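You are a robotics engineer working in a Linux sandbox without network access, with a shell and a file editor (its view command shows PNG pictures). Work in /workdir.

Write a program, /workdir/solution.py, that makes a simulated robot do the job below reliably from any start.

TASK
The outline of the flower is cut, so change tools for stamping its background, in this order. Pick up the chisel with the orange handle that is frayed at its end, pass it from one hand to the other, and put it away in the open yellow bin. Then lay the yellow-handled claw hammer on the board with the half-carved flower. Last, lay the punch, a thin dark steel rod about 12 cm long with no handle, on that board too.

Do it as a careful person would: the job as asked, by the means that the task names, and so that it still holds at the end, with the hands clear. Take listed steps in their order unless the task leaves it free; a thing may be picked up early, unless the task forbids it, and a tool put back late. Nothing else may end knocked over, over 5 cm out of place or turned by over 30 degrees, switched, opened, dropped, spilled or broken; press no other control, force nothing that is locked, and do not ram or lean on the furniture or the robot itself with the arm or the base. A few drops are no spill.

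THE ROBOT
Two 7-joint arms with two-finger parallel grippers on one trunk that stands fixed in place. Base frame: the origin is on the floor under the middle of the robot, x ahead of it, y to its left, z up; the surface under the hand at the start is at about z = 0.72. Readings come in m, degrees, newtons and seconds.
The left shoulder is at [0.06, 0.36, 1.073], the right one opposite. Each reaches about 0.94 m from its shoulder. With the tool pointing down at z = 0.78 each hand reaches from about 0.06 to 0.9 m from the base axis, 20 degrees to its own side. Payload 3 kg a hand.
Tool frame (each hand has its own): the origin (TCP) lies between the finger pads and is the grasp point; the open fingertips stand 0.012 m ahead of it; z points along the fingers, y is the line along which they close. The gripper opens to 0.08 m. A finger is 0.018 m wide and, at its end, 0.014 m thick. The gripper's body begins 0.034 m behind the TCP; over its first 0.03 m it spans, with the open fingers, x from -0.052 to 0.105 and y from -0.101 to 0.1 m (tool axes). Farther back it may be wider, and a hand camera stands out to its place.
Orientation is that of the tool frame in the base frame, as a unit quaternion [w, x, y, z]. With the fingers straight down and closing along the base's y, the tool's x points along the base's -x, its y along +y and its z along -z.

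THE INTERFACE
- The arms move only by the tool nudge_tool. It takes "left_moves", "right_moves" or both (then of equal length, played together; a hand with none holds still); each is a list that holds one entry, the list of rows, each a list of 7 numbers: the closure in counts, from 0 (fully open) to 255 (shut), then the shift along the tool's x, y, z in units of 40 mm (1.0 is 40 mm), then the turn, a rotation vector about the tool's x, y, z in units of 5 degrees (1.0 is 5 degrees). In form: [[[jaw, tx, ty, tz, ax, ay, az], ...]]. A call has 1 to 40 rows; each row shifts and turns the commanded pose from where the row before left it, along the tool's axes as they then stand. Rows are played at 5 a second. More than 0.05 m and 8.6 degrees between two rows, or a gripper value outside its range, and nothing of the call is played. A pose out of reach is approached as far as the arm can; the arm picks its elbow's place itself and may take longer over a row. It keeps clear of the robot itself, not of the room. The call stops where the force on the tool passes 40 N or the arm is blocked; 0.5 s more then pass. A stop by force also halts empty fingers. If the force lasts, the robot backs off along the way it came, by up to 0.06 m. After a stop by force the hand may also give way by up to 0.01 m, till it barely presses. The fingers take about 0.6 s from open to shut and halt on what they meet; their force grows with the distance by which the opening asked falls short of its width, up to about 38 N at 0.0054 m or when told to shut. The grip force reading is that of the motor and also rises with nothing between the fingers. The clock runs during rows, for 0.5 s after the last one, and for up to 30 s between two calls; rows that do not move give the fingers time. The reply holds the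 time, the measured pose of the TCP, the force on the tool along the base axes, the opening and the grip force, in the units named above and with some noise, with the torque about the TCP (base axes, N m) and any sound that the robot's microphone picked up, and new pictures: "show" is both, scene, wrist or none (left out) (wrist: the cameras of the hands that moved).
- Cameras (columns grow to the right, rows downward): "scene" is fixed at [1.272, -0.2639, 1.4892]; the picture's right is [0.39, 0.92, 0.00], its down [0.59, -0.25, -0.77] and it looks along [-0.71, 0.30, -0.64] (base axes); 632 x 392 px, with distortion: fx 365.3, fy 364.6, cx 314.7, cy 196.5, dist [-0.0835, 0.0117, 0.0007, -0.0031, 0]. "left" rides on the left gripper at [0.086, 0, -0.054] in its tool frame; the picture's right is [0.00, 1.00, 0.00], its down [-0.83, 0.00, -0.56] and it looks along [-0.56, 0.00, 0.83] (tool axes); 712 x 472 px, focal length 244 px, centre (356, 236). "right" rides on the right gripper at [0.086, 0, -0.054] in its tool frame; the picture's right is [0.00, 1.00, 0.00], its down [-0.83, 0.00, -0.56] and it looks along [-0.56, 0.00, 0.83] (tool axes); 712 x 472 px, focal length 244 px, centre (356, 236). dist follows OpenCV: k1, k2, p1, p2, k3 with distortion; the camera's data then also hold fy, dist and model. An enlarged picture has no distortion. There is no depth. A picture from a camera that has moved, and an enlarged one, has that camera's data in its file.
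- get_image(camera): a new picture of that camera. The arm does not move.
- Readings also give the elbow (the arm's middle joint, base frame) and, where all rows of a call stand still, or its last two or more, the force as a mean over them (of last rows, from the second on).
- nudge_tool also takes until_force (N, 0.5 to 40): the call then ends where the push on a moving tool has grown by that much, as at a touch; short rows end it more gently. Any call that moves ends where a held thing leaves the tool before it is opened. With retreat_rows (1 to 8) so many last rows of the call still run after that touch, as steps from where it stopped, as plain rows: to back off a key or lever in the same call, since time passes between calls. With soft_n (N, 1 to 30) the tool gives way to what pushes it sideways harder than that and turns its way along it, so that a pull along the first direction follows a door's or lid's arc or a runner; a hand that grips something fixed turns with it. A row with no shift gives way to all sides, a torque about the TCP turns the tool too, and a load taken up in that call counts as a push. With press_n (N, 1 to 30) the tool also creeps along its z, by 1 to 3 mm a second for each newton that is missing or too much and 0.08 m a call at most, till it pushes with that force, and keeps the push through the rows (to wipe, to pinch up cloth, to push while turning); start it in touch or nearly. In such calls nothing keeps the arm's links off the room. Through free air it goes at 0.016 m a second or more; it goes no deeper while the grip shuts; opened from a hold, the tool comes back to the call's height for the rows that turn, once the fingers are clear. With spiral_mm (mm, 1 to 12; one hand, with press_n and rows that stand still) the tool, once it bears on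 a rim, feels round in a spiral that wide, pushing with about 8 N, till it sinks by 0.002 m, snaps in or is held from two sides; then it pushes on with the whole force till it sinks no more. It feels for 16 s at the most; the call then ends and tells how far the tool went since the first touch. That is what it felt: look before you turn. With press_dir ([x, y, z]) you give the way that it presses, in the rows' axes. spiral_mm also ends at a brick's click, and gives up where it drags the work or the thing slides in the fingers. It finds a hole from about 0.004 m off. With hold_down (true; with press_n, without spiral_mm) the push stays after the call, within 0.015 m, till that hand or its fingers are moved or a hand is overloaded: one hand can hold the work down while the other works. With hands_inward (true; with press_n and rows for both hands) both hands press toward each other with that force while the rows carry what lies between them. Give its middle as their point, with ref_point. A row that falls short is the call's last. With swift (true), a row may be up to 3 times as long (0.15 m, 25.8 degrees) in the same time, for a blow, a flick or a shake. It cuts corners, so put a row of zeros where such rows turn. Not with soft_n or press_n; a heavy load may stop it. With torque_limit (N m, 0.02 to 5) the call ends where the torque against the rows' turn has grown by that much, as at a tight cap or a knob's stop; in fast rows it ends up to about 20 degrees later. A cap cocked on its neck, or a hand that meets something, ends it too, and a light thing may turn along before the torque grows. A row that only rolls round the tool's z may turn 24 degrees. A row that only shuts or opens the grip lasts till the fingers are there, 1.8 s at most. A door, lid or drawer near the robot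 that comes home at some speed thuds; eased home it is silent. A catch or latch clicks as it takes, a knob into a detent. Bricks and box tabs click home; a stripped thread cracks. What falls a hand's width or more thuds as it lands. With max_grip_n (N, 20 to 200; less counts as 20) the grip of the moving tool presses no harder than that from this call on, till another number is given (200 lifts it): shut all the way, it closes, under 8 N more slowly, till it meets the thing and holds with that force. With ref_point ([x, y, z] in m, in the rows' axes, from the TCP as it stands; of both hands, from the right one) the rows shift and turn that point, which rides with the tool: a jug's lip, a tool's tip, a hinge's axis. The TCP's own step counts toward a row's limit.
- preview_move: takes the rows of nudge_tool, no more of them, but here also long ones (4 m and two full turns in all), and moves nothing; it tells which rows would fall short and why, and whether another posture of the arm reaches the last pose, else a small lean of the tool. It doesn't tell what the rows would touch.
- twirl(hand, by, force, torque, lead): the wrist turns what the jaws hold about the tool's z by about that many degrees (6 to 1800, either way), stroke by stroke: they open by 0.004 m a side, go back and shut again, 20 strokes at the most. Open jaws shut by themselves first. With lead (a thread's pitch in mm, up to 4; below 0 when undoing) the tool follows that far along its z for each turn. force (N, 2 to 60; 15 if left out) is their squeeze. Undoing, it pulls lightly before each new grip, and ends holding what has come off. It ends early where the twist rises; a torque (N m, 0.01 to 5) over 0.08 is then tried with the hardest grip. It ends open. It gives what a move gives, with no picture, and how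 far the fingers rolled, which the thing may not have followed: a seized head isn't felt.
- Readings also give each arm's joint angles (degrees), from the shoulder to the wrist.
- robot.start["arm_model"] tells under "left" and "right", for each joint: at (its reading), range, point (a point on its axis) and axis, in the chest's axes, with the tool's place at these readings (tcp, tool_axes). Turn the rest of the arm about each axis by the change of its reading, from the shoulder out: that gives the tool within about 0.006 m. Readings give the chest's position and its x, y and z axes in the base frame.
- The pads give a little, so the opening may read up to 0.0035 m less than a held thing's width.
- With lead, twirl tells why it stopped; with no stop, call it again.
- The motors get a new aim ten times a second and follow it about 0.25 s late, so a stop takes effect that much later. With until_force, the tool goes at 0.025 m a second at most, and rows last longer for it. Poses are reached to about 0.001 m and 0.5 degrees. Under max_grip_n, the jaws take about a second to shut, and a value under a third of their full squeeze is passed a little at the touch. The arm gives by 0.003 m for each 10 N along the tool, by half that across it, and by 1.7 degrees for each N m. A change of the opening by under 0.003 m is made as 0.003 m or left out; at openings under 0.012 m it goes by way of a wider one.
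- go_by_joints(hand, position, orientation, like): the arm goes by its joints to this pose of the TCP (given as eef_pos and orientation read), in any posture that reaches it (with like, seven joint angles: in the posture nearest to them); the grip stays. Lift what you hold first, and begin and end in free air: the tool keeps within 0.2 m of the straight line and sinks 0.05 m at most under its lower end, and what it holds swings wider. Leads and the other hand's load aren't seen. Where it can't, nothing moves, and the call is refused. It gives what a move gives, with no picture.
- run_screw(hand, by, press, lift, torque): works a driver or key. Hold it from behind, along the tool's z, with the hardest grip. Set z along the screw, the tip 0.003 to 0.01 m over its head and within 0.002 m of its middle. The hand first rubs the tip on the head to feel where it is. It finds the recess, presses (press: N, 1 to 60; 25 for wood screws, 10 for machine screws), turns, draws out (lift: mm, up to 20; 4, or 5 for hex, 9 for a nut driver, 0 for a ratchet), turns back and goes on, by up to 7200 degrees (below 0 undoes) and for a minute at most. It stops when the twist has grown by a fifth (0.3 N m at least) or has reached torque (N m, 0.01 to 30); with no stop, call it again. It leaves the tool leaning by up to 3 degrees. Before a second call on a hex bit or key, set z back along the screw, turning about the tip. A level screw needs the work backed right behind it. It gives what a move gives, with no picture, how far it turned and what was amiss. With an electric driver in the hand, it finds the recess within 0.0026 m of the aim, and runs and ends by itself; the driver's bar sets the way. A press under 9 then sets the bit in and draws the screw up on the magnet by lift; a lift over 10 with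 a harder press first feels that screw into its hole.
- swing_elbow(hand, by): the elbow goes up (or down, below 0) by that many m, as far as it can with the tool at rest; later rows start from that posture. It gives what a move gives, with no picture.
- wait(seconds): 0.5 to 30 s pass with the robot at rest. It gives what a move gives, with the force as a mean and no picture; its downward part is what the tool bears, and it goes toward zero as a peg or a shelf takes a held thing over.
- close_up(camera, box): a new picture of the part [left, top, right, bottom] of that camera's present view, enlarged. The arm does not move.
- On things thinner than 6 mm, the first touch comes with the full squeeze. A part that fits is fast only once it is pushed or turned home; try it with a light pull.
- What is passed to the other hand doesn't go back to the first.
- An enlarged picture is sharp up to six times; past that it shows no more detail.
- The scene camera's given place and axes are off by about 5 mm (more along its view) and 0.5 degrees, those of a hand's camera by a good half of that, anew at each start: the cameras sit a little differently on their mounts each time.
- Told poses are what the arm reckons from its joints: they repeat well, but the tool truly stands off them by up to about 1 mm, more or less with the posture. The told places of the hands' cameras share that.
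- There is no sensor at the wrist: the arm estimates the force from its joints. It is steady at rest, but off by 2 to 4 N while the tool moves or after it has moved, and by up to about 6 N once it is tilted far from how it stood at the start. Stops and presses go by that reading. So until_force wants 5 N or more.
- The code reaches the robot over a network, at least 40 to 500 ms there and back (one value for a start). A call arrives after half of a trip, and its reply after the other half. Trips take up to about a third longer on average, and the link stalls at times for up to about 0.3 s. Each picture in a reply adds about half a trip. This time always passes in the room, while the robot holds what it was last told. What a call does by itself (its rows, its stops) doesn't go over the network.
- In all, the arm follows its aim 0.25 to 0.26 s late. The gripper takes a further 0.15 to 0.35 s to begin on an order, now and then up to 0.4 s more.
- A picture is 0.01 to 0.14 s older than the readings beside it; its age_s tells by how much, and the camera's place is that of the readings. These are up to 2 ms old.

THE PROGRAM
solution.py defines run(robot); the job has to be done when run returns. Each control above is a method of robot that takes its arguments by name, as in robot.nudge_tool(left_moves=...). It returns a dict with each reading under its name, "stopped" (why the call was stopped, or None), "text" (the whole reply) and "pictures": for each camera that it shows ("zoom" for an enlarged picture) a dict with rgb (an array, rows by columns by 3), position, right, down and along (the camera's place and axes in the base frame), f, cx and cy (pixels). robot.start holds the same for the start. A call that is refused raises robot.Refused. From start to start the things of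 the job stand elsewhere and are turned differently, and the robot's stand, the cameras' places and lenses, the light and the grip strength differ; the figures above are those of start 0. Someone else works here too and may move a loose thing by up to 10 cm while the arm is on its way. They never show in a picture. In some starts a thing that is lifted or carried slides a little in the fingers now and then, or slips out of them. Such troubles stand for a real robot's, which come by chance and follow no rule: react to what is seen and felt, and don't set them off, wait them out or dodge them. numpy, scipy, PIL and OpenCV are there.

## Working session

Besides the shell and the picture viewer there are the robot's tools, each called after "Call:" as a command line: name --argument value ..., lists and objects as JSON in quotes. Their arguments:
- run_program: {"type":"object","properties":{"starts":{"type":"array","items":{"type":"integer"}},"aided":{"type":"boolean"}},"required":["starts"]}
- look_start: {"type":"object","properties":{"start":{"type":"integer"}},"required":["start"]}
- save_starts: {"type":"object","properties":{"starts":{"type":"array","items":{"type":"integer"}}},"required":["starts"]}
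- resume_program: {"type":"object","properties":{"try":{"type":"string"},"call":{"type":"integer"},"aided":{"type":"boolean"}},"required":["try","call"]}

Start 0 reads:
time_s: 0.0
left_eef_pos: [0.6322, 0.2879, 1.0947]
left_orientation: [0.0, 0.0, 1.0, 0.0]
left_force: [0.0, 0.0, 0.0]
left_wrist_torque: [0.0, 0.0, 0.0]
left_grip_width: 0.0801
left_finger_force: 0.1
left_joint angles: [5.6, 4.0, 1.6, 109.9, -0.1, 66.0, 7.3]
left_elbow: [0.164, 0.348, 1.3821]
right_eef_pos: [0.6086, -0.1789, 1.1179]
right_orientation: [0.0, -0.001, 1.0, 0.0]
right_force: [0.0, 0.0, 0.0]
right_wrist_torque: [0.0, 0.0, 0.0]
right_grip_width: 0.0801
right_finger_force: 0.0
right_joint angles: [13.8, 3.4, 4.5, 107.3, -0.3, 69.3, 18.4]
right_elbow: [0.157, -0.3288, 1.3841]
chest position: [-0.0, 0.0001, 1.073]
chest axes: [[1.0, 0.0004, 0.0], [-0.0004, 1.0, 0.0], [0.0, 0.0, 1.0]]
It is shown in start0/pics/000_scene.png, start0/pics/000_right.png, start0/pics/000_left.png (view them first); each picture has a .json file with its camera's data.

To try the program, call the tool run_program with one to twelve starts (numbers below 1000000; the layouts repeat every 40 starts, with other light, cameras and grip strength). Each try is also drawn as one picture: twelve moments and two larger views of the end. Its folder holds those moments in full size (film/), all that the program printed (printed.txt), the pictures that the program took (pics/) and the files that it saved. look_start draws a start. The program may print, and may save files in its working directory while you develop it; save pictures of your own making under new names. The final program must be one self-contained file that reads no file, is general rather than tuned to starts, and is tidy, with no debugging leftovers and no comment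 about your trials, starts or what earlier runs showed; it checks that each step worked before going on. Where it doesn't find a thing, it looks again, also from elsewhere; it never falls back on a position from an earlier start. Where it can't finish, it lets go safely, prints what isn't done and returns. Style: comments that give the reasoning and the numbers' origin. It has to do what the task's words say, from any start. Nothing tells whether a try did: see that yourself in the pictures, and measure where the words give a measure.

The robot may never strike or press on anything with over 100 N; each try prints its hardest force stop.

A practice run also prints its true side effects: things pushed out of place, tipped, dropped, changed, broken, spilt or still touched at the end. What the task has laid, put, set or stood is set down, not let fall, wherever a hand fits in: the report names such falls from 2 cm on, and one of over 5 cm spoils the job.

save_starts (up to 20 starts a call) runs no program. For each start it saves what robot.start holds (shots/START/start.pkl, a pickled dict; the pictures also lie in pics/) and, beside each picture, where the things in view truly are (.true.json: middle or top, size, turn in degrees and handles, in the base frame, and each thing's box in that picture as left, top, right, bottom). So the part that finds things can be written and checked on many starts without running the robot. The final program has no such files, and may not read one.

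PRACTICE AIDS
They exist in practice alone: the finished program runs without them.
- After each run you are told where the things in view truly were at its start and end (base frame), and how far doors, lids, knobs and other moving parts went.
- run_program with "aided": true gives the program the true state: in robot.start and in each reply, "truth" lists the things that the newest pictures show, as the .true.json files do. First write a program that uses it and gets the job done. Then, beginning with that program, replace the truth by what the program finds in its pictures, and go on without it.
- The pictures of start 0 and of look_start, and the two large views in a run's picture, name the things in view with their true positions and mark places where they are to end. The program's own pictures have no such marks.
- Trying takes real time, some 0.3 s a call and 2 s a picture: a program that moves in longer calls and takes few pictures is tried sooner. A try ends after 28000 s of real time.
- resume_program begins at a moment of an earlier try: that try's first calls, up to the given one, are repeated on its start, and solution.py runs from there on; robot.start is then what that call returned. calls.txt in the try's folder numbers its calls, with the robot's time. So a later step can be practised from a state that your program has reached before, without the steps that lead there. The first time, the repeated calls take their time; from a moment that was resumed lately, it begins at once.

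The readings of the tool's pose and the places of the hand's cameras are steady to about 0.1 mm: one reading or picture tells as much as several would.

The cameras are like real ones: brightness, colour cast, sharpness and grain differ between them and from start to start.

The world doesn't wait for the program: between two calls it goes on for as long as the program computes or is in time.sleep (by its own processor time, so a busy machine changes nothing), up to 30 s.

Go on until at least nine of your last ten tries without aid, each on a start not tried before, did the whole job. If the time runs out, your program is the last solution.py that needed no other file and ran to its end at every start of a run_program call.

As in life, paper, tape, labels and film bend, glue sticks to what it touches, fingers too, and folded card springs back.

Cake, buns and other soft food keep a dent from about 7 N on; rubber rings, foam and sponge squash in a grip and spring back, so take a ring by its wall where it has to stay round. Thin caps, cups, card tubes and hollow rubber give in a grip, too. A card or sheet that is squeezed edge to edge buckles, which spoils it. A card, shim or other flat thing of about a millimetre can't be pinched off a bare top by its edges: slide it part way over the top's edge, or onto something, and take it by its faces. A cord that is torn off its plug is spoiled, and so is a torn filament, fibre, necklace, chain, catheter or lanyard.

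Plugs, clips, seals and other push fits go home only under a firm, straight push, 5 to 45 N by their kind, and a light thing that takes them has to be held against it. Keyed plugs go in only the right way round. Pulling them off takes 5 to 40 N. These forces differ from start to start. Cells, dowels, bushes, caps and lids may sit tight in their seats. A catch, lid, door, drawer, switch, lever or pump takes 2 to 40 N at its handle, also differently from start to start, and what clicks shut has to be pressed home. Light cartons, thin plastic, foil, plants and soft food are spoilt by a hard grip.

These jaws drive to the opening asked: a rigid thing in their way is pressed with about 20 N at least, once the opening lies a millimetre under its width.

```bash
cd /workdir; ls -laR . | head -50; cat start0/pics/*.json; nproc; free -g; python3 -c "import cv2, scipy, numpy; print(cv2.__version__, scipy.__version__, numpy.__version__)"; pip list 2>/dev/null
```

```text
.:
total 16
drwxr-xr-x  4 agent agent 4096 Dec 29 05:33 .
drwxr-xr-x 22 root  root  4096 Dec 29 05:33 ..
drwxr-xr-x  2 agent agent 4096 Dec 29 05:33 pics
drwxr-xr-x  3 agent agent 4096 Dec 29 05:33 start0

./pics:
total 8
drwxr-xr-x 2 agent agent 4096 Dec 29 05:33 .
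drwxr-xr-x 4 agent agent 4096 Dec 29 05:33 ..

./start0:
total 12
drwxr-xr-x 3 agent agent 4096 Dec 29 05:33 .
drwxr-xr-x 4 agent agent 4096 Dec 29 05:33 ..
drwxr-xr-x 2 agent agent 4096 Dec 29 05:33 pics

./start0/pics:
total 1368
drwxr-xr-x 2 agent agent   4096 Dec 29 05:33 .
drwxr-xr-x 3 agent agent   4096 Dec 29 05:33 ..
-rw-r--r-- 1 agent agent    194 Jan  1  1970 000_left.json
-rw-r--r-- 1 agent agent 426864 Jan  1  1970 000_left.png
-rw-r--r-- 1 agent agent    196 Jan  1  1970 000_right.json
-rw-r--r-- 1 agent agent 503609 Jan  1  1970 000_right.png
-rw-r--r-- 1 agent agent    274 Jan  1  1970 000_scene.json
-rw-r--r-- 1 agent agent 445739 Jan  1  1970 000_scene.png
{"position": [0.5452, 0.2884, 1.1497], "right": [-0.0014, 1.0, -0.0003], "down": [0.827, 0.0014, 0.5622], "along": [0.5622, 0.0005, -0.827], "f": 243.6, "cx": 356.0, "cy": 236.0, "age_s": 0.052}{"position": [0.5217, -0.1787, 1.1719], "right": [-0.0024, 1.0, -0.0008], "down": [0.8268, 0.0024, 0.5625], "along": [0.5625, 0.0007, -0.8268], "f": 243.6, "cx": 356.0, "cy": 236.0, "age_s": 0.03}{"position": [1.272, -0.2639, 1.4892], "right": [0.388, 0.9216, 0.0], "down": [0.5913, -0.2489, -0.7671], "along": [-0.707, 0.2977, -0.6415], "f": 365.3, "cx": 314.7, "cy": 196.5, "fy": 364.6, "dist": [-0.0835, 0.0117, 0.0007, -0.0031, 0], "model": "radial", "age_s": 0.049}2
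               total        used        free      shared  buff/cache   available
Mem:               3           0           3           0           0           3
Swap:              0           0           0
4.12.0 1.16.1 2.3.5
```

View /workdir/start0/pics/000_scene.png

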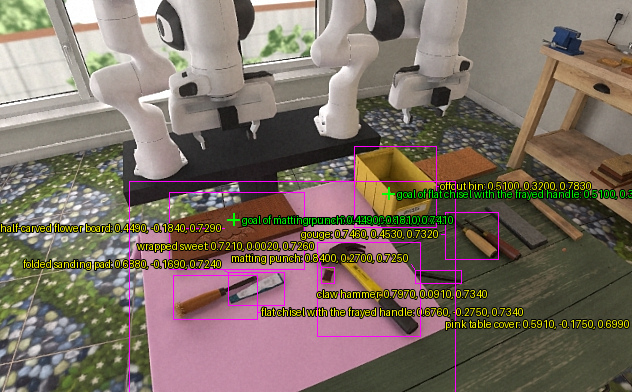

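View /workdir/start0/pics/000_right.png

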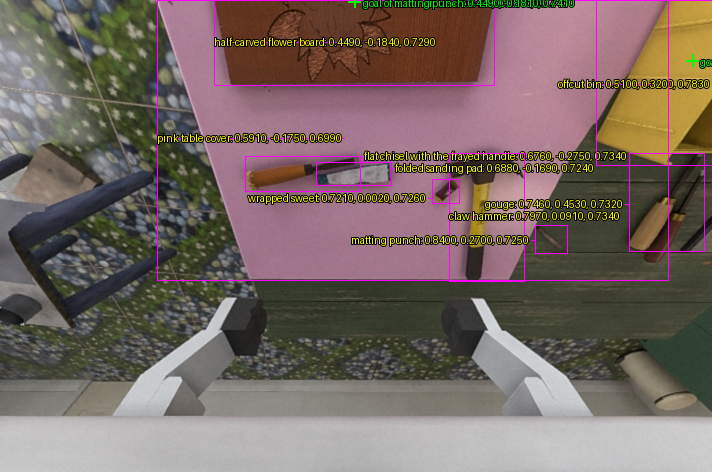

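View /workdir/start0/pics/000_left.png

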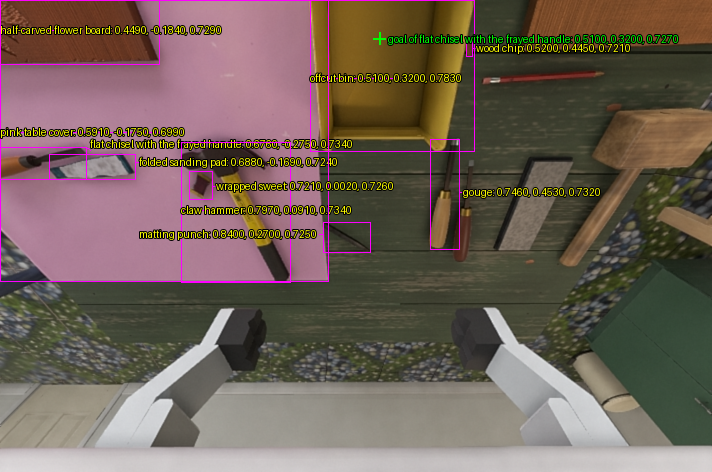

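Call:
save_starts --starts '[0,1,2,3,4,5,6,7,8,9,10,11,12,13,14,15,16,17,18,19]'

```text
shots/0: start.pkl, pics/000_scene.true.json, pics/000_right.true.json, pics/000_left.true.json
shots/1: start.pkl, pics/000_scene.true.json, pics/000_right.true.json, pics/000_left.true.json
shots/2: start.pkl, pics/000_scene.true.json, pics/000_right.true.json, pics/000_left.true.json
shots/3: start.pkl, pics/000_scene.true.json, pics/000_right.true.json, pics/000_left.true.json
shots/4: start.pkl, pics/000_scene.true.json, pics/000_right.true.json, pics/000_left.true.json
shots/5: start.pkl, pics/000_scene.true.json, pics/000_right.true.json, pics/000_left.true.json
shots/6: start.pkl, pics/000_scene.true.json, pics/000_right.true.json, pics/000_left.true.json
shots/7: start.pkl, pics/000_scene.true.json, pics/000_right.true.json, pics/000_left.true.json
shots/8: start.pkl, pics/000_scene.true.json, pics/000_right.true.json, pics/000_left.true.json
shots/9: start.pkl, pics/000_scene.true.json, pics/000_right.true.json, pics/000_left.true.json
shots/10: start.pkl, pics/000_scene.true.json, pics/000_right.true.json, pics/000_left.true.json
shots/11: start.pkl, pics/000_scene.true.json, pics/000_right.true.json, pics/000_left.true.json
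shots/12: start.pkl, pics/000_scene.true.json, pics/000_right.true.json, pics/000_left.true.json
shots/13: start.pkl, pics/000_scene.true.json, pics/000_right.true.json, pics/000_left.true.json
shots/14: start.pkl, pics/000_scene.true.json, pics/000_right.true.json, pics/000_left.true.json
shots/15: start.pkl, pics/000_scene.true.json, pics/000_right.true.json, pics/000_left.true.json
shots/16: start.pkl, pics/000_scene.true.json, pics/000_right.true.json, pics/000_left.true.json
shots/17: start.pkl, pics/000_scene.true.json, pics/000_right.true.json, pics/000_left.true.json
shots/18: start.pkl, pics/000_scene.true.json, pics/000_right.true.json, pics/000_left.true.json
shots/19: start.pkl, pics/000_scene.true.json, pics/000_right.true.json, pics/000_left.true.json
```

```bash
cd /workdir; ls -R shots/0; for c in scene left right; do cat shots/0/pics/000_$c.true.json; echo; done; python3 -c "
import pickle
s=pickle.load(open('shots/0/start.pkl','rb'))
for k,v in s.items():
    if k=='pictures':
        for c,p in v.items(): print(c,{a:(b if a!='rgb' else b.shape) for a,b in p.items()})
    else: print(k,v)
"
```

```text
shots/0:
pics
start.pkl

shots/0/pics:
000_left.json
000_left.png
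000_left.true.json
000_right.json
000_right.png
000_right.true.json
000_scene.json
000_scene.png
000_scene.true.json
{"time_s": 0.0, "things": [{"name": "flat chisel with the frayed handle", "centre": [0.676, -0.275, 0.734], "size": [0.211, 0.038, 0.038], "yaw": 100.0, "tilt": 8, "foot_top_z": [0.707, 0.761], "box": [173, 275, 257, 319]}, {"name": "offcut bin", "centre": [0.51, 0.32, 0.783], "size": [0.15, 0.235, 0.125], "yaw": 90.0, "tilt": 0, "foot_top_z": [0.72, 0.845], "handles": [[0.624, 0.32, 0.785]], "box": [354, 146, 436, 227]}, {"name": "claw hammer", "centre": [0.797, 0.091, 0.734], "size": [0.128, 0.307, 0.029], "yaw": 102.0, "tilt": 1, "foot_top_z": [0.718, 0.749], "box": [317, 242, 420, 336]}, {"name": "half-carved flower board", "centre": [0.449, -0.184, 0.729], "size": [0.378, 0.183, 0.018], "yaw": -88.0, "tilt": 0, "foot_top_z": [0.72, 0.738], "box": [169, 192, 304, 269]}, {"name": "matting punch", "centre": [0.84, 0.27, 0.725], "size": [0.118, 0.01, 0.01], "yaw": 54.0, "tilt": 0, "foot_top_z": [0.72, 0.73], "box": [415, 270, 461, 283]}, {"name": "folded sanding pad", "centre": [0.688, -0.169, 0.724], "corners": [[0.665, -0.115, 0.721], [0.69, -0.251, 0.723], [0.707, -0.249, 0.723], [0.698, -0.111, 0.721]], "top_z": 0.729, "box": [228, 272, 284, 305]}, {"name": "pink table cover", "centre": [0.591, -0.175, 0.699], "corners": [[0.398, 0.305, 0.72], [0.328, -0.506, 0.594], [0.968, -0.453, 0.595], [0.968, 0.22, 0.72]], "top_z": 0.721, "own_corners": [[0.968, -0.453, 0.595], [0.968, 0.22, 0.72], [0.347, 0.208, 0.595], [0.311, -0.483, 0.56]], "lies_open": 0.76, "box": [129, 181, 455, 407]}, {"name": "gouge", "centre": [0.746, 0.453, 0.732], "size": [0.211, 0.03, 0.03], "yaw": -179.0, "tilt": 5, "foot_top_z": [0.707, 0.756], "box": [445, 212, 498, 259]}, {"name":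 "wood chip", "centre": [0.52, 0.445, 0.721], "size": [0.02, 0.007, 0.002], "yaw": -161.0, "tilt": 0, "foot_top_z": [0.72, 0.722]}, {"name": "wrapped sweet", "centre": [0.721, 0.002, 0.726], "size": [0.049, 0.026, 0.011], "yaw": 140.0, "tilt": 0, "foot_top_z": [0.72, 0.731], "box": [321, 267, 334, 283]}]}
{"time_s": 0.0, "things": [{"name": "flat chisel with the frayed handle", "centre": [0.676, -0.275, 0.734], "size": [0.211, 0.038, 0.038], "yaw": 100.0, "tilt": 8, "foot_top_z": [0.707, 0.761], "box": [0, 147, 86, 179]}, {"name": "offcut bin", "centre": [0.51, 0.32, 0.783], "size": [0.15, 0.235, 0.125], "yaw": 90.0, "tilt": 0, "foot_top_z": [0.72, 0.845], "handles": [[0.624, 0.32, 0.785]], "box": [310, 0, 474, 151]}, {"name": "claw hammer", "centre": [0.797, 0.091, 0.734], "size": [0.128, 0.307, 0.029], "yaw": 102.0, "tilt": 1, "foot_top_z": [0.718, 0.749], "box": [181, 142, 290, 282]}, {"name": "half-carved flower board", "centre": [0.449, -0.184, 0.729], "size": [0.378, 0.183, 0.018], "yaw": -88.0, "tilt": 0, "foot_top_z": [0.72, 0.738], "box": [0, 0, 159, 64]}, {"name": "matting punch", "centre": [0.84, 0.27, 0.725], "size": [0.118, 0.01, 0.01], "yaw": 54.0, "tilt": 0, "foot_top_z": [0.72, 0.73], "box": [323, 222, 370, 252]}, {"name": "folded sanding pad", "centre": [0.688, -0.169, 0.724], "corners": [[0.665, -0.115, 0.721], [0.69, -0.251, 0.723], [0.707, -0.249, 0.723], [0.698, -0.111, 0.721]], "top_z": 0.729, "box": [49, 154, 135, 179]}, {"name": "pink table cover", "centre": [0.591, -0.175, 0.699], "corners": [[0.398, 0.305, 0.72], [0.328, -0.506, 0.594], [0.968, -0.453, 0.595], [0.968, 0.22, 0.72]], "top_z": 0.721, "own_corners": [[0.968, -0.453, 0.595], [0.968, 0.22, 0.72], [0.347, 0.208, 0.595], [0.311, -0.483, 0.56]], "lies_open": 0.76, "box": [0, 0, 328, 281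]}, {"name": "gouge", "centre": [0.746, 0.453, 0.732], "size": [0.211, 0.03, 0.03], "yaw": -179.0, "tilt": 5, "foot_top_z": [0.707, 0.756], "box": [430, 139, 459, 249]}, {"name": "wood chip", "centre": [0.52, 0.445, 0.721], "size": [0.02, 0.007, 0.002], "yaw": -161.0, "tilt": 0, "foot_top_z": [0.72, 0.722], "box": [466, 37, 472, 56]}, {"name": "wrapped sweet", "centre": [0.721, 0.002, 0.726], "size": [0.049, 0.026, 0.011], "yaw": 140.0, "tilt": 0, "foot_top_z": [0.72, 0.731], "box": [189, 171, 212, 199]}]}
{"time_s": 0.0, "things": [{"name": "flat chisel with the frayed handle", "centre": [0.676, -0.275, 0.734], "size": [0.211, 0.038, 0.038], "yaw": 100.0, "tilt": 8, "foot_top_z": [0.707, 0.761], "box": [245, 156, 360, 191]}, {"name": "offcut bin", "centre": [0.51, 0.32, 0.783], "size": [0.15, 0.235, 0.125], "yaw": 90.0, "tilt": 0, "foot_top_z": [0.72, 0.845], "handles": [[0.624, 0.32, 0.785]], "box": [596, 0, 712, 165]}, {"name": "claw hammer", "centre": [0.797, 0.091, 0.734], "size": [0.128, 0.307, 0.029], "yaw": 102.0, "tilt": 1, "foot_top_z": [0.718, 0.749], "box": [449, 153, 524, 281]}, {"name": "half-carved flower board", "centre": [0.449, -0.184, 0.729], "size": [0.378, 0.183, 0.018], "yaw": -88.0, "tilt": 0, "foot_top_z": [0.72, 0.738], "box": [214, 0, 494, 85]}, {"name": "matting punch", "centre": [0.84, 0.27, 0.725], "size": [0.118, 0.01, 0.01], "yaw": 54.0, "tilt": 0, "foot_top_z": [0.72, 0.73], "box": [535, 225, 567, 253]}, {"name": "folded sanding pad", "centre": [0.688, -0.169, 0.724], "corners": [[0.665, -0.115, 0.721], [0.69, -0.251, 0.723], [0.707, -0.249, 0.723], [0.698, -0.111, 0.721]], "top_z": 0.729, "box": [316, 162, 391, 185]}, {"name": "pink table cover", "centre": [0.591, -0.175, 0.699], "corners": [[0.398, 0.305, 0.72], [0.328, -0.506, 0.594], [0.968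, -0.453, 0.595], [0.968, 0.22, 0.72]], "top_z": 0.721, "own_corners": [[0.968, -0.453, 0.595], [0.968, 0.22, 0.72], [0.347, 0.208, 0.595], [0.311, -0.483, 0.56]], "lies_open": 0.76, "box": [157, 0, 668, 280]}, {"name": "gouge", "centre": [0.746, 0.453, 0.732], "size": [0.211, 0.03, 0.03], "yaw": -179.0, "tilt": 5, "foot_top_z": [0.707, 0.756], "box": [629, 153, 704, 251]}, {"name": "wood chip", "centre": [0.52, 0.445, 0.721], "size": [0.02, 0.007, 0.002], "yaw": -161.0, "tilt": 0, "foot_top_z": [0.72, 0.722]}, {"name": "wrapped sweet", "centre": [0.721, 0.002, 0.726], "size": [0.049, 0.026, 0.011], "yaw": 140.0, "tilt": 0, "foot_top_z": [0.72, 0.731], "box": [432, 179, 459, 203]}]}
stopped None
text time_s: 0.0
left_eef_pos: [0.6322, 0.2879, 1.0947]
left_orientation: [0.0, 0.0, 1.0, 0.0]
left_force: [0.0, 0.0, 0.0]
left_wrist_torque: [0.0, 0.0, 0.0]
left_grip_width: 0.0801
left_finger_force: 0.1
left_joint angles: [5.6, 4.0, 1.6, 109.9, -0.1, 66.0, 7.3]
left_elbow: [0.164, 0.348, 1.3821]
right_eef_pos: [0.6086, -0.1789, 1.1179]
right_orientation: [0.0, -0.001, 1.0, 0.0]
right_force: [0.0, 0.0, 0.0]
right_wrist_torque: [0.0, 0.0, 0.0]
right_grip_width: 0.0801
right_finger_force: 0.0
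right_joint angles: [13.8, 3.4, 4.5, 107.3, -0.3, 69.3, 18.4]
right_elbow: [0.157, -0.3288, 1.3841]
chest position: [-0.0, 0.0001, 1.073]
chest axes: [[1.0, 0.0004, 0.0], [-0.0004, 1.0, 0.0], [0.0, 0.0, 1.0]]
time_s 0.0
left_eef_pos [0.6322, 0.2879, 1.0947]
left_orientation [0.0, 0.0, 1.0, 0.0]
left_force [0.0, 0.0, 0.0]
left_wrist_torque [0.0, 0.0, 0.0]
left_grip_width 0.0801
left_finger_force 0.1
left_joint angles [5.6, 4.0, 1.6, 109.9, -0.1, 66.0, 7.3]
left_elbow [0.164, 0.348, 1.3821]
right_eef_pos [0.6086, -0.1789, 1.1179]
right_orientation [0.0, -0.001, 1.0, 0.0]
right_force [0.0, 0.0, 0.0]
right_wrist_torque [0.0, 0.0, 0.0]
right_grip_width 0.0801
right_finger_force 0.0
right_joint angles [13.8, 3.4, 4.5, 107.3, -0.3, 69.3, 18.4]
right_elbow [0.157, -0.3288, 1.3841]
chest position [-0.0, 0.0001, 1.073]
chest axes [[1.0, 0.0004, 0.0], [-0.0004, 1.0, 0.0], [0.0, 0.0, 1.0]]
scene {'position': array([ 1.272 , -0.2639,  1.4892]), 'right': array([0.388 , 0.9216, 0.    ]), 'down': array([ 0.5913, -0.2489, -0.7671]), 'along': array([-0.707 ,  0.2977, -0.6415]), 'f': 365.3, 'cx': 314.7, 'cy': 196.5, 'fy': 364.6, 'dist': array([-0.0835,  0.0117,  0.0007, -0.0031,  0.    ]), 'model': 'radial', 'age_s': 0.049, 'rgb': (392, 632, 3)}
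right {'position': array([ 0.5217, -0.1787,  1.1719]), 'right': array([-2.4e-03,  1.0e+00, -8.0e-04]), 'down': array([0.8268, 0.0024, 0.5625]), 'along': array([ 5.625e-01,  7.000e-04, -8.268e-01]), 'f': 243.6, 'cx': 356.0, 'cy': 236.0, 'age_s': 0.03, 'rgb': (472, 712, 3)}
left {'position': array([0.5452, 0.2884, 1.1497]), 'right': array([-1.4e-03,  1.0e+00, -3.0e-04]), 'down': array([0.827 , 0.0014, 0.5622]), 'along': array([ 5.622e-01,  5.000e-04, -8.270e-01]), 'f': 243.6, 'cx': 356.0, 'cy': 236.0, 'age_s': 0.052, 'rgb': (472, 712, 3)}
arm_model {'left': {'at': [5.63, 4.01, 1.61, 109.95, -0.13, 66.05, 7.28], 'range': [[-164.0, 164.0], [-99.0, 99.0], [-164.0, 164.0], [6.0, 174.0], [-164.0, 164.0], [-33.0, 179.0], [-209.0, 119.0]], 'point': [[0.06, 0.36, 0.0], [0.06, 0.36, 0.0], [0.082, 0.3578, 0.3152], [0.1636, 0.3475, 0.3095], [0.545, 0.2989, 0.2289], [0.545, 0.2989, 0.2289], [0.6323, 0.2877, 0.1219]], 'axis': [[0.0, 0.0, -1.0], [0.0981, 0.9952, 0.0], [-0.0696, 0.0069, -0.9975], [0.1259, 0.992, -0.002], [-0.9064, 0.1159, 0.4061], [0.1268, 0.9919, 0.0001], [0.0001, -0.0001, 1.0]], 'slides': [False, False, False, False, False, False, False], 'tcp': [0.6322, 0.2877, 0.0219], 'tool_axes': [[-1.0, 0.0001, 0.0001], [0.0001, 1.0, 0.0001], [-0.0001, 0.0001, -1.0]]}, 'right': {'at': [13.82, 3.42, 4.55, 107.26, -0.3, 69.34, 18.43], 'range': [[-164.0, 164.0], [-99.0, 99.0], [-164.0, 164.0], [6.0, 174.0], [-164.0, 164.0], [-33.0, 179.0], [-209.0, 119.0]], 'point': [[0.06, -0.36, 0.0], [0.06, -0.36, 0.0], [0.0783, -0.3555, 0.3154], [0.1565, -0.3295, 0.3105], [0.525, -0.2069, 0.2521], [0.525, -0.2069, 0.2521], [0.6085, -0.179, 0.1451]], 'axis': [[0.0, 0.0, 1.0], [-0.2389, 0.971, 0.0], [0.058, 0.0143, 0.9982], [-0.3151, 0.9491, 0.0047], [0.8874, 0.2964, -0.3531], [-0.3168, 0.9485, -0.0002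], [-0.0001, -0.0002, -1.0]], 'slides': [False, False, False, False, False, False, False], 'tcp': [0.6084, -0.1791, 0.0451], 'tool_axes': [[-1.0, -0.0007, 0.0001], [-0.0007, 1.0, -0.0002], [-0.0001, -0.0002, -1.0]]}}
```

```bash
cd /workdir; mkdir -p tmp dev; cat > dev/montage.py <<'E'
import sys,cv2,numpy as np
def montage(ims,cols,labels=None):
    h=max(i.shape[0] for i in ims); w=max(i.shape[1] for i in ims)
    rows=(len(ims)+cols-1)//cols
    M=np.zeros((rows*h,cols*w,3),np.uint8)
    for k,i in enumerate(ims):
        if i.ndim==2: i=np.dstack([i]*3)
        i=i.copy()
        if labels: cv2.putText(i,str(labels[k]),(5,20),0,0.7,(0,255,255),2)
        M[k//cols*h:k//cols*h+i.shape[0],k%cols*w:k%cols*w+i.shape[1]]=i
    return M
if __name__=='__main__':
    out=sys.argv[1]; cols=int(sys.argv[2]); fs=sys.argv[3:]
    cv2.imwrite(out,montage([cv2.imread(f) for f in fs],cols,[f[-30:] for f in fs]))
E
python3 dev/montage.py tmp/a.png 3 shots/{0,1,2,3,4,5,6,7,8}/pics/000_scene.png
python3 dev/montage.py tmp/b.png 3 shots/{9,10,11,12,13,14,15,16,17,18,19}/pics/000_scene.png
python3 - <<'E'
import json,pickle
for s in range(20):
    T={}
    for c in ['scene','left','right']:
        for t in json.load(open(f'shots/{s}/pics/000_{c}.true.json'))['things']: T[t['name']]=t
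    st=pickle.load(open(f'shots/{s}/start.pkl','rb'))
    print('---',s,st['left_eef_pos'],st['right_eef_pos'],st['chest position'],st['pictures']['scene']['position'])
    for n,t in T.items(): print('   ',n,t['centre'],t.get('size'),t.get('yaw'),t.get('tilt'),t.get('foot_top_z'))
E
```

```text
--- 0 [0.6322, 0.2879, 1.0947] [0.6086, -0.1789, 1.1179] [-0.0, 0.0001, 1.073] [ 1.272  -0.2639  1.4892]
    flat chisel with the frayed handle [0.676, -0.275, 0.734] [0.211, 0.038, 0.038] 100.0 8 [0.707, 0.761]
    offcut bin [0.51, 0.32, 0.783] [0.15, 0.235, 0.125] 90.0 0 [0.72, 0.845]
    claw hammer [0.797, 0.091, 0.734] [0.128, 0.307, 0.029] 102.0 1 [0.718, 0.749]
    half-carved flower board [0.449, -0.184, 0.729] [0.378, 0.183, 0.018] -88.0 0 [0.72, 0.738]
    matting punch [0.84, 0.27, 0.725] [0.118, 0.01, 0.01] 54.0 0 [0.72, 0.73]
    folded sanding pad [0.688, -0.169, 0.724] None None None None
    pink table cover [0.591, -0.175, 0.699] None None None None
    gouge [0.746, 0.453, 0.732] [0.211, 0.03, 0.03] -179.0 5 [0.707, 0.756]
    wood chip [0.52, 0.445, 0.721] [0.02, 0.007, 0.002] -161.0 0 [0.72, 0.722]
    wrapped sweet [0.721, 0.002, 0.726] [0.049, 0.026, 0.011] 140.0 0 [0.72, 0.731]
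--- 1 [0.5404, 0.1859, 1.1639] [0.4832, -0.2127, 1.1202] [-0.0002, 0.0, 1.073] [ 1.2185 -0.2594  1.6882]
    flat chisel with the frayed handle [0.727, -0.375, 0.734] [0.211, 0.038, 0.038] 100.0 8 [0.707, 0.761]
    offcut bin [0.522, 0.202, 0.783] [0.15, 0.235, 0.125] -16.0 0 [0.72, 0.845]
    claw hammer [0.847, -0.009, 0.734] [0.128, 0.307, 0.029] 102.0 1 [0.718, 0.749]
    half-carved flower board [0.524, -0.264, 0.729] [0.378, 0.183, 0.018] 84.0 0 [0.72, 0.738]
    matting punch [0.949, 0.223, 0.725] [0.118, 0.01, 0.01] -15.0 0 [0.72, 0.73]
--- 2 [0.614, 0.2889, 1.1134] [0.6149, -0.257, 1.0928] [0.0001, -0.0, 1.0732] [ 1.143  -0.6434  1.5444]
    flat chisel with the frayed handle [0.678, -0.325, 0.734] [0.211, 0.038, 0.038] 101.0 14 [0.706, 0.763]
    offcut bin [0.463, 0.267, 0.783] [0.15, 0.235, 0.125] -81.0 0 [0.72, 0.845]
    claw hammer [0.797, 0.041, 0.734] [0.128, 0.307, 0.029] 102.0 1 [0.718, 0.749]
    half-carved flower board [0.458, -0.326, 0.729] [0.378, 0.183, 0.018] -96.0 0 [0.72, 0.738]
    matting punch [0.788, 0.265, 0.725] [0.118, 0.01, 0.01] 19.0 0 [0.72, 0.73]
    folded sanding pad [0.688, -0.219, 0.724] None None None None
    pink table cover [0.592, -0.225, 0.699] None None None None
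    wood chip [0.52, 0.395, 0.721] [0.02, 0.007, 0.002] -161.0 0 [0.72, 0.722]
    gouge [0.746, 0.403, 0.732] [0.211, 0.03, 0.03] -179.0 5 [0.707, 0.756]
    wrapped sweet [0.721, -0.048, 0.726] [0.049, 0.026, 0.011] 140.0 0 [0.72, 0.731]
    pencil [0.555, 0.51, 0.724] [0.172, 0.008, 0.008] 93.0 0 [0.72, 0.728]
--- 3 [0.5475, 0.2895, 1.1409] [0.6257, -0.2147, 1.1431] [0.0003, -0.0001, 1.0732] [1.1965 0.3048 1.6194]
    flat chisel with the frayed handle [0.728, -0.325, 0.734] [0.211, 0.038, 0.038] 101.0 14 [0.706, 0.763]
    offcut bin [0.516, 0.235, 0.783] [0.15, 0.235, 0.125] -34.0 0 [0.72, 0.845]
    claw hammer [0.847, 0.041, 0.734] [0.128, 0.307, 0.029] 102.0 1 [0.718, 0.749]
    half-carved flower board [0.543, -0.134, 0.729] [0.378, 0.183, 0.018] 91.0 0 [0.72, 0.738]
    matting punch [0.866, 0.311, 0.725] [0.118, 0.01, 0.01] 29.0 0 [0.72, 0.73]
    wood chip [0.46, 0.405, 0.721] [0.019, 0.009, 0.002] -105.0 0 [0.72, 0.722]
    folded sanding pad [0.738, -0.219, 0.724] None None None None
    pink table cover [0.642, -0.225, 0.699] None None None None
--- 4 [0.5871, 0.2595, 1.1013] [0.5895, -0.2884, 1.0922] [0.0001, 0.0002, 1.073] [ 1.3057 -0.0191  1.5534]
    flat chisel with the frayed handle [0.626, -0.325, 0.734] [0.211, 0.038, 0.038] 100.0 8 [0.707, 0.761]
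    offcut bin [0.419, 0.269, 0.783] [0.15, 0.235, 0.125] 80.0 0 [0.72, 0.845]
    claw hammer [0.747, 0.041, 0.734] [0.128, 0.307, 0.029] 102.0 1 [0.718, 0.749]
    half-carved flower board [0.457, -0.122, 0.729] [0.378, 0.183, 0.018] -88.0 0 [0.72, 0.738]
    matting punch [0.897, 0.222, 0.725] [0.118, 0.01, 0.01] -129.0 0 [0.72, 0.73]
    folded sanding pad [0.638, -0.219, 0.724] None None None None
    pink table cover [0.541, -0.225, 0.699] None None None None
    gouge [0.696, 0.403, 0.732] [0.211, 0.03, 0.03] -179.0 5 [0.707, 0.756]
    wood chip [0.47, 0.395, 0.721] [0.02, 0.007, 0.002] -161.0 0 [0.72, 0.722]
    wrapped sweet [0.671, -0.048, 0.726] [0.049, 0.026, 0.011] 140.0 0 [0.72, 0.731]
    narrow chisel [0.731, 0.451, 0.732] [0.211, 0.03, 0.03] -174.0 5 [0.707, 0.756]
--- 5 [0.5361, 0.1818, 1.0671] [0.5413, -0.1955, 1.1319] [-0.0001, -0.0001, 1.073] [ 0.2608 -0.7424  1.4732]
    flat chisel with the frayed handle [0.676, -0.325, 0.734] [0.211, 0.038, 0.038] 100.0 8 [0.707, 0.761]
    offcut bin [0.459, 0.217, 0.783] [0.15, 0.235, 0.125] -21.0 0 [0.72, 0.845]
    claw hammer [0.797, 0.041, 0.734] [0.128, 0.307, 0.029] 102.0 1 [0.718, 0.749]
    half-carved flower board [0.488, -0.192, 0.729] [0.378, 0.183, 0.018] -100.0 0 [0.72, 0.738]
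    matting punch [0.778, 0.303, 0.725] [0.118, 0.01, 0.01] 46.0 0 [0.72, 0.73]
    wood chip [0.41, 0.405, 0.721] [0.019, 0.009, 0.002] -105.0 0 [0.72, 0.722]
    folded sanding pad [0.688, -0.219, 0.724] None None None None
    pink table cover [0.591, -0.225, 0.699] None None None None
--- 6 [0.5208, 0.3061, 1.1632] [0.6443, -0.198, 1.0787] [0.0, 0.0002, 1.073] [ 1.0265 -0.6306  1.4212]
    flat chisel with the frayed handle [0.578, -0.275, 0.734] [0.211, 0.038, 0.038] 101.0 13 [0.706, 0.763]
    offcut bin [0.581, 0.329, 0.782] [0.15, 0.235, 0.125] 90.0 0 [0.72, 0.845]
    claw hammer [0.697, 0.091, 0.734] [0.128, 0.307, 0.029] 102.0 1 [0.718, 0.749]
    half-carved flower board [0.357, -0.153, 0.729] [0.378, 0.183, 0.018] 71.0 0 [0.72, 0.738]
    matting punch [0.815, 0.304, 0.725] [0.118, 0.01, 0.01] 109.0 0 [0.72, 0.73]
    folded sanding pad [0.588, -0.169, 0.724] None None None None
    pink table cover [0.491, -0.175, 0.699] None None None None
    wrapped sweet [0.621, 0.002, 0.726] [0.049, 0.026, 0.011] 140.0 0 [0.72, 0.731]
--- 7 [0.5411, 0.1827, 1.0844] [0.4804, -0.1957, 1.0646] [0.0001, 0.0001, 1.0732] [1.2012 0.6872 1.8304]
    flat chisel with the frayed handle [0.677, -0.375, 0.734] [0.211, 0.038, 0.038] 100.0 8 [0.707, 0.762]
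    offcut bin [0.567, 0.228, 0.783] [0.15, 0.235, 0.125] -82.0 0 [0.72, 0.845]
    claw hammer [0.797, -0.009, 0.734] [0.128, 0.307, 0.029] 102.0 1 [0.718, 0.749]
    half-carved flower board [0.543, -0.211, 0.729] [0.378, 0.183, 0.018] 90.0 0 [0.72, 0.738]
    matting punch [0.895, 0.233, 0.725] [0.118, 0.01, 0.01] 94.0 0 [0.72, 0.73]
    pink table cover [0.592, -0.275, 0.699] None None None None
    wood chip [0.41, 0.355, 0.721] [0.019, 0.009, 0.002] -105.0 0 [0.72, 0.722]
    folded sanding pad [0.688, -0.269, 0.724] None None None None
    wrapped sweet [0.721, -0.098, 0.726] [0.049, 0.026, 0.011] 140.0 0 [0.72, 0.731]
    gouge [0.746, 0.353, 0.732] [0.211, 0.03, 0.03] -179.0 5 [0.707, 0.756]
--- 8 [0.5803, 0.1384, 1.1413] [0.4258, -0.2928, 1.083] [-0.0001, -0.0002, 1.0732] [ 1.1681 -0.7675  1.4757]
    flat chisel with the frayed handle [0.779, -0.375, 0.734] [0.211, 0.038, 0.038] 101.0 13 [0.706, 0.763]
    offcut bin [0.575, 0.154, 0.783] [0.15, 0.235, 0.125] 43.0 0 [0.72, 0.845]
    claw hammer [0.897, -0.009, 0.734] [0.128, 0.307, 0.029] 102.0 1 [0.718, 0.749]
    half-carved flower board [0.529, -0.39, 0.729] [0.378, 0.183, 0.018] 94.0 0 [0.72, 0.738]
    matting punch [0.823, 0.247, 0.725] [0.118, 0.01, 0.01] -30.0 0 [0.72, 0.73]
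--- 9 [0.642, 0.2352, 1.0821] [0.589, -0.2425, 1.0794] [0.0, 0.0001, 1.0728] [ 1.2454 -0.8668  1.7392]
    flat chisel with the frayed handle [0.778, -0.275, 0.734] [0.211, 0.038, 0.038] 101.0 14 [0.706, 0.763]
    offcut bin [0.574, 0.268, 0.783] [0.15, 0.235, 0.125] -148.0 0 [0.72, 0.845]
    claw hammer [0.897, 0.091, 0.734] [0.128, 0.307, 0.029] 102.0 1 [0.718, 0.749]
    half-carved flower board [0.561, -0.224, 0.729] [0.378, 0.183, 0.018] 67.0 0 [0.72, 0.738]
    matting punch [0.821, 0.349, 0.725] [0.118, 0.01, 0.01] 180.0 0 [0.72, 0.73]
    pink table cover [0.692, -0.175, 0.699] None None None None
    folded sanding pad [0.788, -0.169, 0.724] None None None None
    wood chip [0.51, 0.455, 0.721] [0.019, 0.009, 0.002] -105.0 0 [0.72, 0.722]
--- 10 [0.6315, 0.2929, 1.1431] [0.5234, -0.2025, 1.091] [0.0, 0.0001, 1.0729] [ 0.826  -0.8182  1.4538]
    flat chisel with the frayed handle [0.777, -0.325, 0.734] [0.211, 0.038, 0.038] 100.0 10 [0.707, 0.762]
    offcut bin [0.58, 0.268, 0.783] [0.15, 0.235, 0.125] -111.0 0 [0.72, 0.845]
    claw hammer [0.897, 0.041, 0.734] [0.128, 0.307, 0.029] 102.0 1 [0.718, 0.749]
    half-carved flower board [0.582, -0.207, 0.729] [0.378, 0.183, 0.018] 105.0 0 [0.72, 0.738]
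    matting punch [0.943, 0.267, 0.725] [0.118, 0.01, 0.01] 149.0 0 [0.72, 0.73]
    pink table cover [0.691, -0.225, 0.699] None None None None
    wood chip [0.62, 0.395, 0.721] [0.02, 0.007, 0.002] -161.0 0 [0.72, 0.722]
--- 11 [0.4914, 0.2165, 1.1081] [0.6037, -0.261, 1.1382] [-0.0, -0.0, 1.073] [ 1.3945 -0.1696  1.5553]
    flat chisel with the frayed handle [0.727, -0.375, 0.734] [0.211, 0.038, 0.038] 100.0 10 [0.707, 0.762]
    offcut bin [0.529, 0.242, 0.783] [0.15, 0.235, 0.125] 89.0 0 [0.72, 0.845]
    claw hammer [0.847, -0.009, 0.734] [0.128, 0.307, 0.029] 102.0 1 [0.718, 0.749]
    half-carved flower board [0.519, -0.267, 0.729] [0.378, 0.183, 0.018] -107.0 0 [0.72, 0.738]
    matting punch [0.827, 0.253, 0.725] [0.118, 0.01, 0.01] 172.0 0 [0.72, 0.73]
    folded sanding pad [0.738, -0.269, 0.724] None None None None
    pink table cover [0.642, -0.275, 0.699] None None None None
--- 12 [0.5907, 0.2541, 1.1136] [0.5489, -0.2748, 1.0931] [-0.0, -0.0001, 1.073] [1.0876 0.2907 1.6666]
    flat chisel with the frayed handle [0.677, -0.325, 0.734] [0.211, 0.038, 0.038] 100.0 8 [0.707, 0.762]
    offcut bin [0.613, 0.271, 0.783] [0.15, 0.235, 0.125] 98.0 0 [0.72, 0.845]
    claw hammer [0.797, 0.041, 0.734] [0.128, 0.307, 0.029] 102.0 1 [0.718, 0.749]
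    half-carved flower board [0.472, -0.227, 0.729] [0.378, 0.183, 0.018] -91.0 0 [0.72, 0.738]
    matting punch [0.835, 0.302, 0.725] [0.118, 0.01, 0.01] -45.0 0 [0.72, 0.73]
    folded sanding pad [0.688, -0.219, 0.724] None None None None
    pink table cover [0.592, -0.225, 0.699] None None None None
    wood chip [0.52, 0.395, 0.721] [0.02, 0.007, 0.002] -161.0 0 [0.72, 0.722]
    gouge [0.746, 0.403, 0.732] [0.211, 0.03, 0.03] -179.0 5 [0.707, 0.756]
--- 13 [0.5747, 0.2187, 1.1419] [0.5658, -0.2162, 1.0623] [0.0001, -0.0001, 1.0729] [ 0.8981 -0.6541  1.6438]
    flat chisel with the frayed handle [0.726, -0.325, 0.734] [0.211, 0.038, 0.038] 100.0 8 [0.707, 0.761]
    offcut bin [0.649, 0.267, 0.783] [0.15, 0.235, 0.125] -90.0 0 [0.72, 0.845]
    claw hammer [0.847, 0.041, 0.734] [0.128, 0.307, 0.029] 102.0 1 [0.718, 0.749]
    half-carved flower board [0.551, -0.29, 0.729] [0.378, 0.183, 0.018] -81.0 0 [0.72, 0.738]
    matting punch [0.836, 0.33, 0.725] [0.118, 0.01, 0.01] 24.0 0 [0.72, 0.73]
    pink table cover [0.642, -0.225, 0.699] None None None None
    folded sanding pad [0.738, -0.219, 0.724] None None None None
    wrapped sweet [0.771, -0.048, 0.726] [0.049, 0.026, 0.011] 140.0 0 [0.72, 0.731]
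--- 14 [0.4766, 0.2237, 1.1398] [0.5654, -0.297, 1.1332] [-0.0001, -0.0001, 1.0731] [ 1.1775 -0.1801  1.6804]
    flat chisel with the frayed handle [0.676, -0.325, 0.734] [0.211, 0.038, 0.038] 100.0 8 [0.707, 0.761]
    offcut bin [0.475, 0.202, 0.783] [0.15, 0.235, 0.125] -160.0 0 [0.72, 0.845]
    claw hammer [0.797, 0.041, 0.734] [0.128, 0.307, 0.029] 102.0 1 [0.718, 0.749]
    half-carved flower board [0.504, -0.173, 0.729] [0.378, 0.183, 0.018] -91.0 0 [0.72, 0.738]
    matting punch [0.826, 0.286, 0.725] [0.118, 0.01, 0.01] -98.0 0 [0.72, 0.73]
    folded sanding pad [0.688, -0.219, 0.724] None None None None
    pink table cover [0.591, -0.225, 0.699] None None None None
--- 15 [0.5072, 0.2693, 1.1605] [0.5393, -0.1758, 1.1599] [-0.0, 0.0002, 1.0728] [ 0.982  -0.4143  1.6127]
    flat chisel with the frayed handle [0.576, -0.275, 0.734] [0.211, 0.038, 0.038] 100.0 8 [0.707, 0.761]
    offcut bin [0.502, 0.31, 0.783] [0.15, 0.235, 0.125] 107.0 0 [0.72, 0.845]
    claw hammer [0.697, 0.091, 0.734] [0.128, 0.307, 0.029] 102.0 1 [0.718, 0.749]
    half-carved flower board [0.443, -0.111, 0.729] [0.378, 0.183, 0.018] 90.0 0 [0.72, 0.738]
    matting punch [0.802, 0.272, 0.725] [0.118, 0.01, 0.01] 13.0 0 [0.72, 0.73]
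    folded sanding pad [0.588, -0.169, 0.724] None None None None
--- 16 [0.5271, 0.4282, 1.08] [0.6567, -0.1121, 1.1368] [-0.0, 0.0, 1.0731] [0.0923 0.8107 1.4089]
    flat chisel with the frayed handle [0.578, -0.175, 0.734] [0.211, 0.038, 0.038] 101.0 14 [0.706, 0.763]
    offcut bin [0.391, 0.355, 0.783] [0.15, 0.235, 0.125] 1.0 0 [0.72, 0.845]
    claw hammer [0.697, 0.191, 0.734] [0.128, 0.307, 0.029] 102.0 1 [0.718, 0.749]
    half-carved flower board [0.361, -0.065, 0.729] [0.378, 0.183, 0.018] -100.0 0 [0.72, 0.738]
    matting punch [0.829, 0.374, 0.725] [0.118, 0.01, 0.01] 48.0 0 [0.72, 0.73]
    wood chip [0.42, 0.545, 0.721] [0.02, 0.007, 0.002] -161.0 0 [0.72, 0.722]
    gouge [0.646, 0.553, 0.732] [0.211, 0.03, 0.03] -179.0 5 [0.707, 0.756]
    folded sanding pad [0.588, -0.069, 0.724] None None None None
    narrow chisel [0.681, 0.601, 0.732] [0.211, 0.03, 0.03] -174.0 5 [0.707, 0.756]
    pencil [0.455, 0.66, 0.724] [0.172, 0.008, 0.008] 93.0 0 [0.72, 0.728]
--- 17 [0.4505, 0.2837, 1.0701] [0.6328, -0.21, 1.1077] [0.0001, -0.0002, 1.073] [1.0338 0.3486 1.6007]
    flat chisel with the frayed handle [0.576, -0.275, 0.734] [0.211, 0.038, 0.038] 100.0 8 [0.707, 0.761]
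    offcut bin [0.573, 0.306, 0.783] [0.15, 0.235, 0.125] -106.0 0 [0.72, 0.845]
    claw hammer [0.697, 0.091, 0.734] [0.128, 0.307, 0.029] 102.0 1 [0.718, 0.749]
    half-carved flower board [0.406, -0.088, 0.729] [0.378, 0.183, 0.018] -95.0 0 [0.72, 0.738]
    matting punch [0.81, 0.246, 0.725] [0.118, 0.01, 0.01] -138.0 0 [0.72, 0.73]
    wood chip [0.31, 0.455, 0.721] [0.019, 0.009, 0.002] -105.0 0 [0.72, 0.722]
    folded sanding pad [0.588, -0.169, 0.724] None None None None
    pink table cover [0.492, -0.175, 0.699] None None None None
    gouge [0.646, 0.453, 0.732] [0.211, 0.03, 0.03] -179.0 5 [0.707, 0.756]
    wrapped sweet [0.621, 0.002, 0.726] [0.049, 0.026, 0.011] 140.0 0 [0.72, 0.731]
    pencil [0.455, 0.56, 0.724] [0.172, 0.008, 0.008] 93.0 0 [0.72, 0.728]
--- 18 [0.5317, 0.2453, 1.1429] [0.6224, -0.217, 1.1157] [-0.0001, 0.0, 1.073] [0.8473 0.6602 1.5271]
    flat chisel with the frayed handle [0.726, -0.325, 0.734] [0.211, 0.038, 0.038] 100.0 8 [0.707, 0.761]
    offcut bin [0.519, 0.242, 0.783] [0.15, 0.235, 0.125] 28.0 0 [0.72, 0.845]
    claw hammer [0.847, 0.041, 0.734] [0.128, 0.307, 0.029] 102.0 1 [0.718, 0.749]
    half-carved flower board [0.483, -0.23, 0.729] [0.378, 0.183, 0.018] 85.0 0 [0.72, 0.738]
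    matting punch [0.82, 0.269, 0.725] [0.118, 0.01, 0.01] 94.0 0 [0.72, 0.73]
    folded sanding pad [0.738, -0.219, 0.724] None None None None
    pink table cover [0.641, -0.225, 0.699] None None None None
    wood chip [0.57, 0.395, 0.721] [0.02, 0.007, 0.002] -161.0 0 [0.72, 0.722]
--- 19 [0.5424, 0.289, 1.1063] [0.5775, -0.2623, 1.0788] [0.0, -0.0001, 1.0731] [1.393  0.148  1.4541]
    flat chisel with the frayed handle [0.728, -0.325, 0.734] [0.211, 0.038, 0.038] 101.0 14 [0.706, 0.763]
    offcut bin [0.507, 0.228, 0.783] [0.15, 0.235, 0.125] -63.0 0 [0.72, 0.845]
    claw hammer [0.847, 0.041, 0.734] [0.128, 0.307, 0.029] 102.0 1 [0.718, 0.749]
    half-carved flower board [0.496, -0.186, 0.729] [0.378, 0.183, 0.018] 96.0 0 [0.72, 0.738]
    matting punch [0.76, 0.303, 0.725] [0.118, 0.01, 0.01] 121.0 0 [0.72, 0.73]
    pink table cover [0.642, -0.225, 0.699] None None None None
    folded sanding pad [0.738, -0.219, 0.724] None None None None
    wood chip [0.46, 0.405, 0.721] [0.019, 0.009, 0.002] -105.0 0 [0.72, 0.722]
    pencil [0.605, 0.51, 0.724] [0.172, 0.008, 0.008] 93.0 0 [0.72, 0.728]
```

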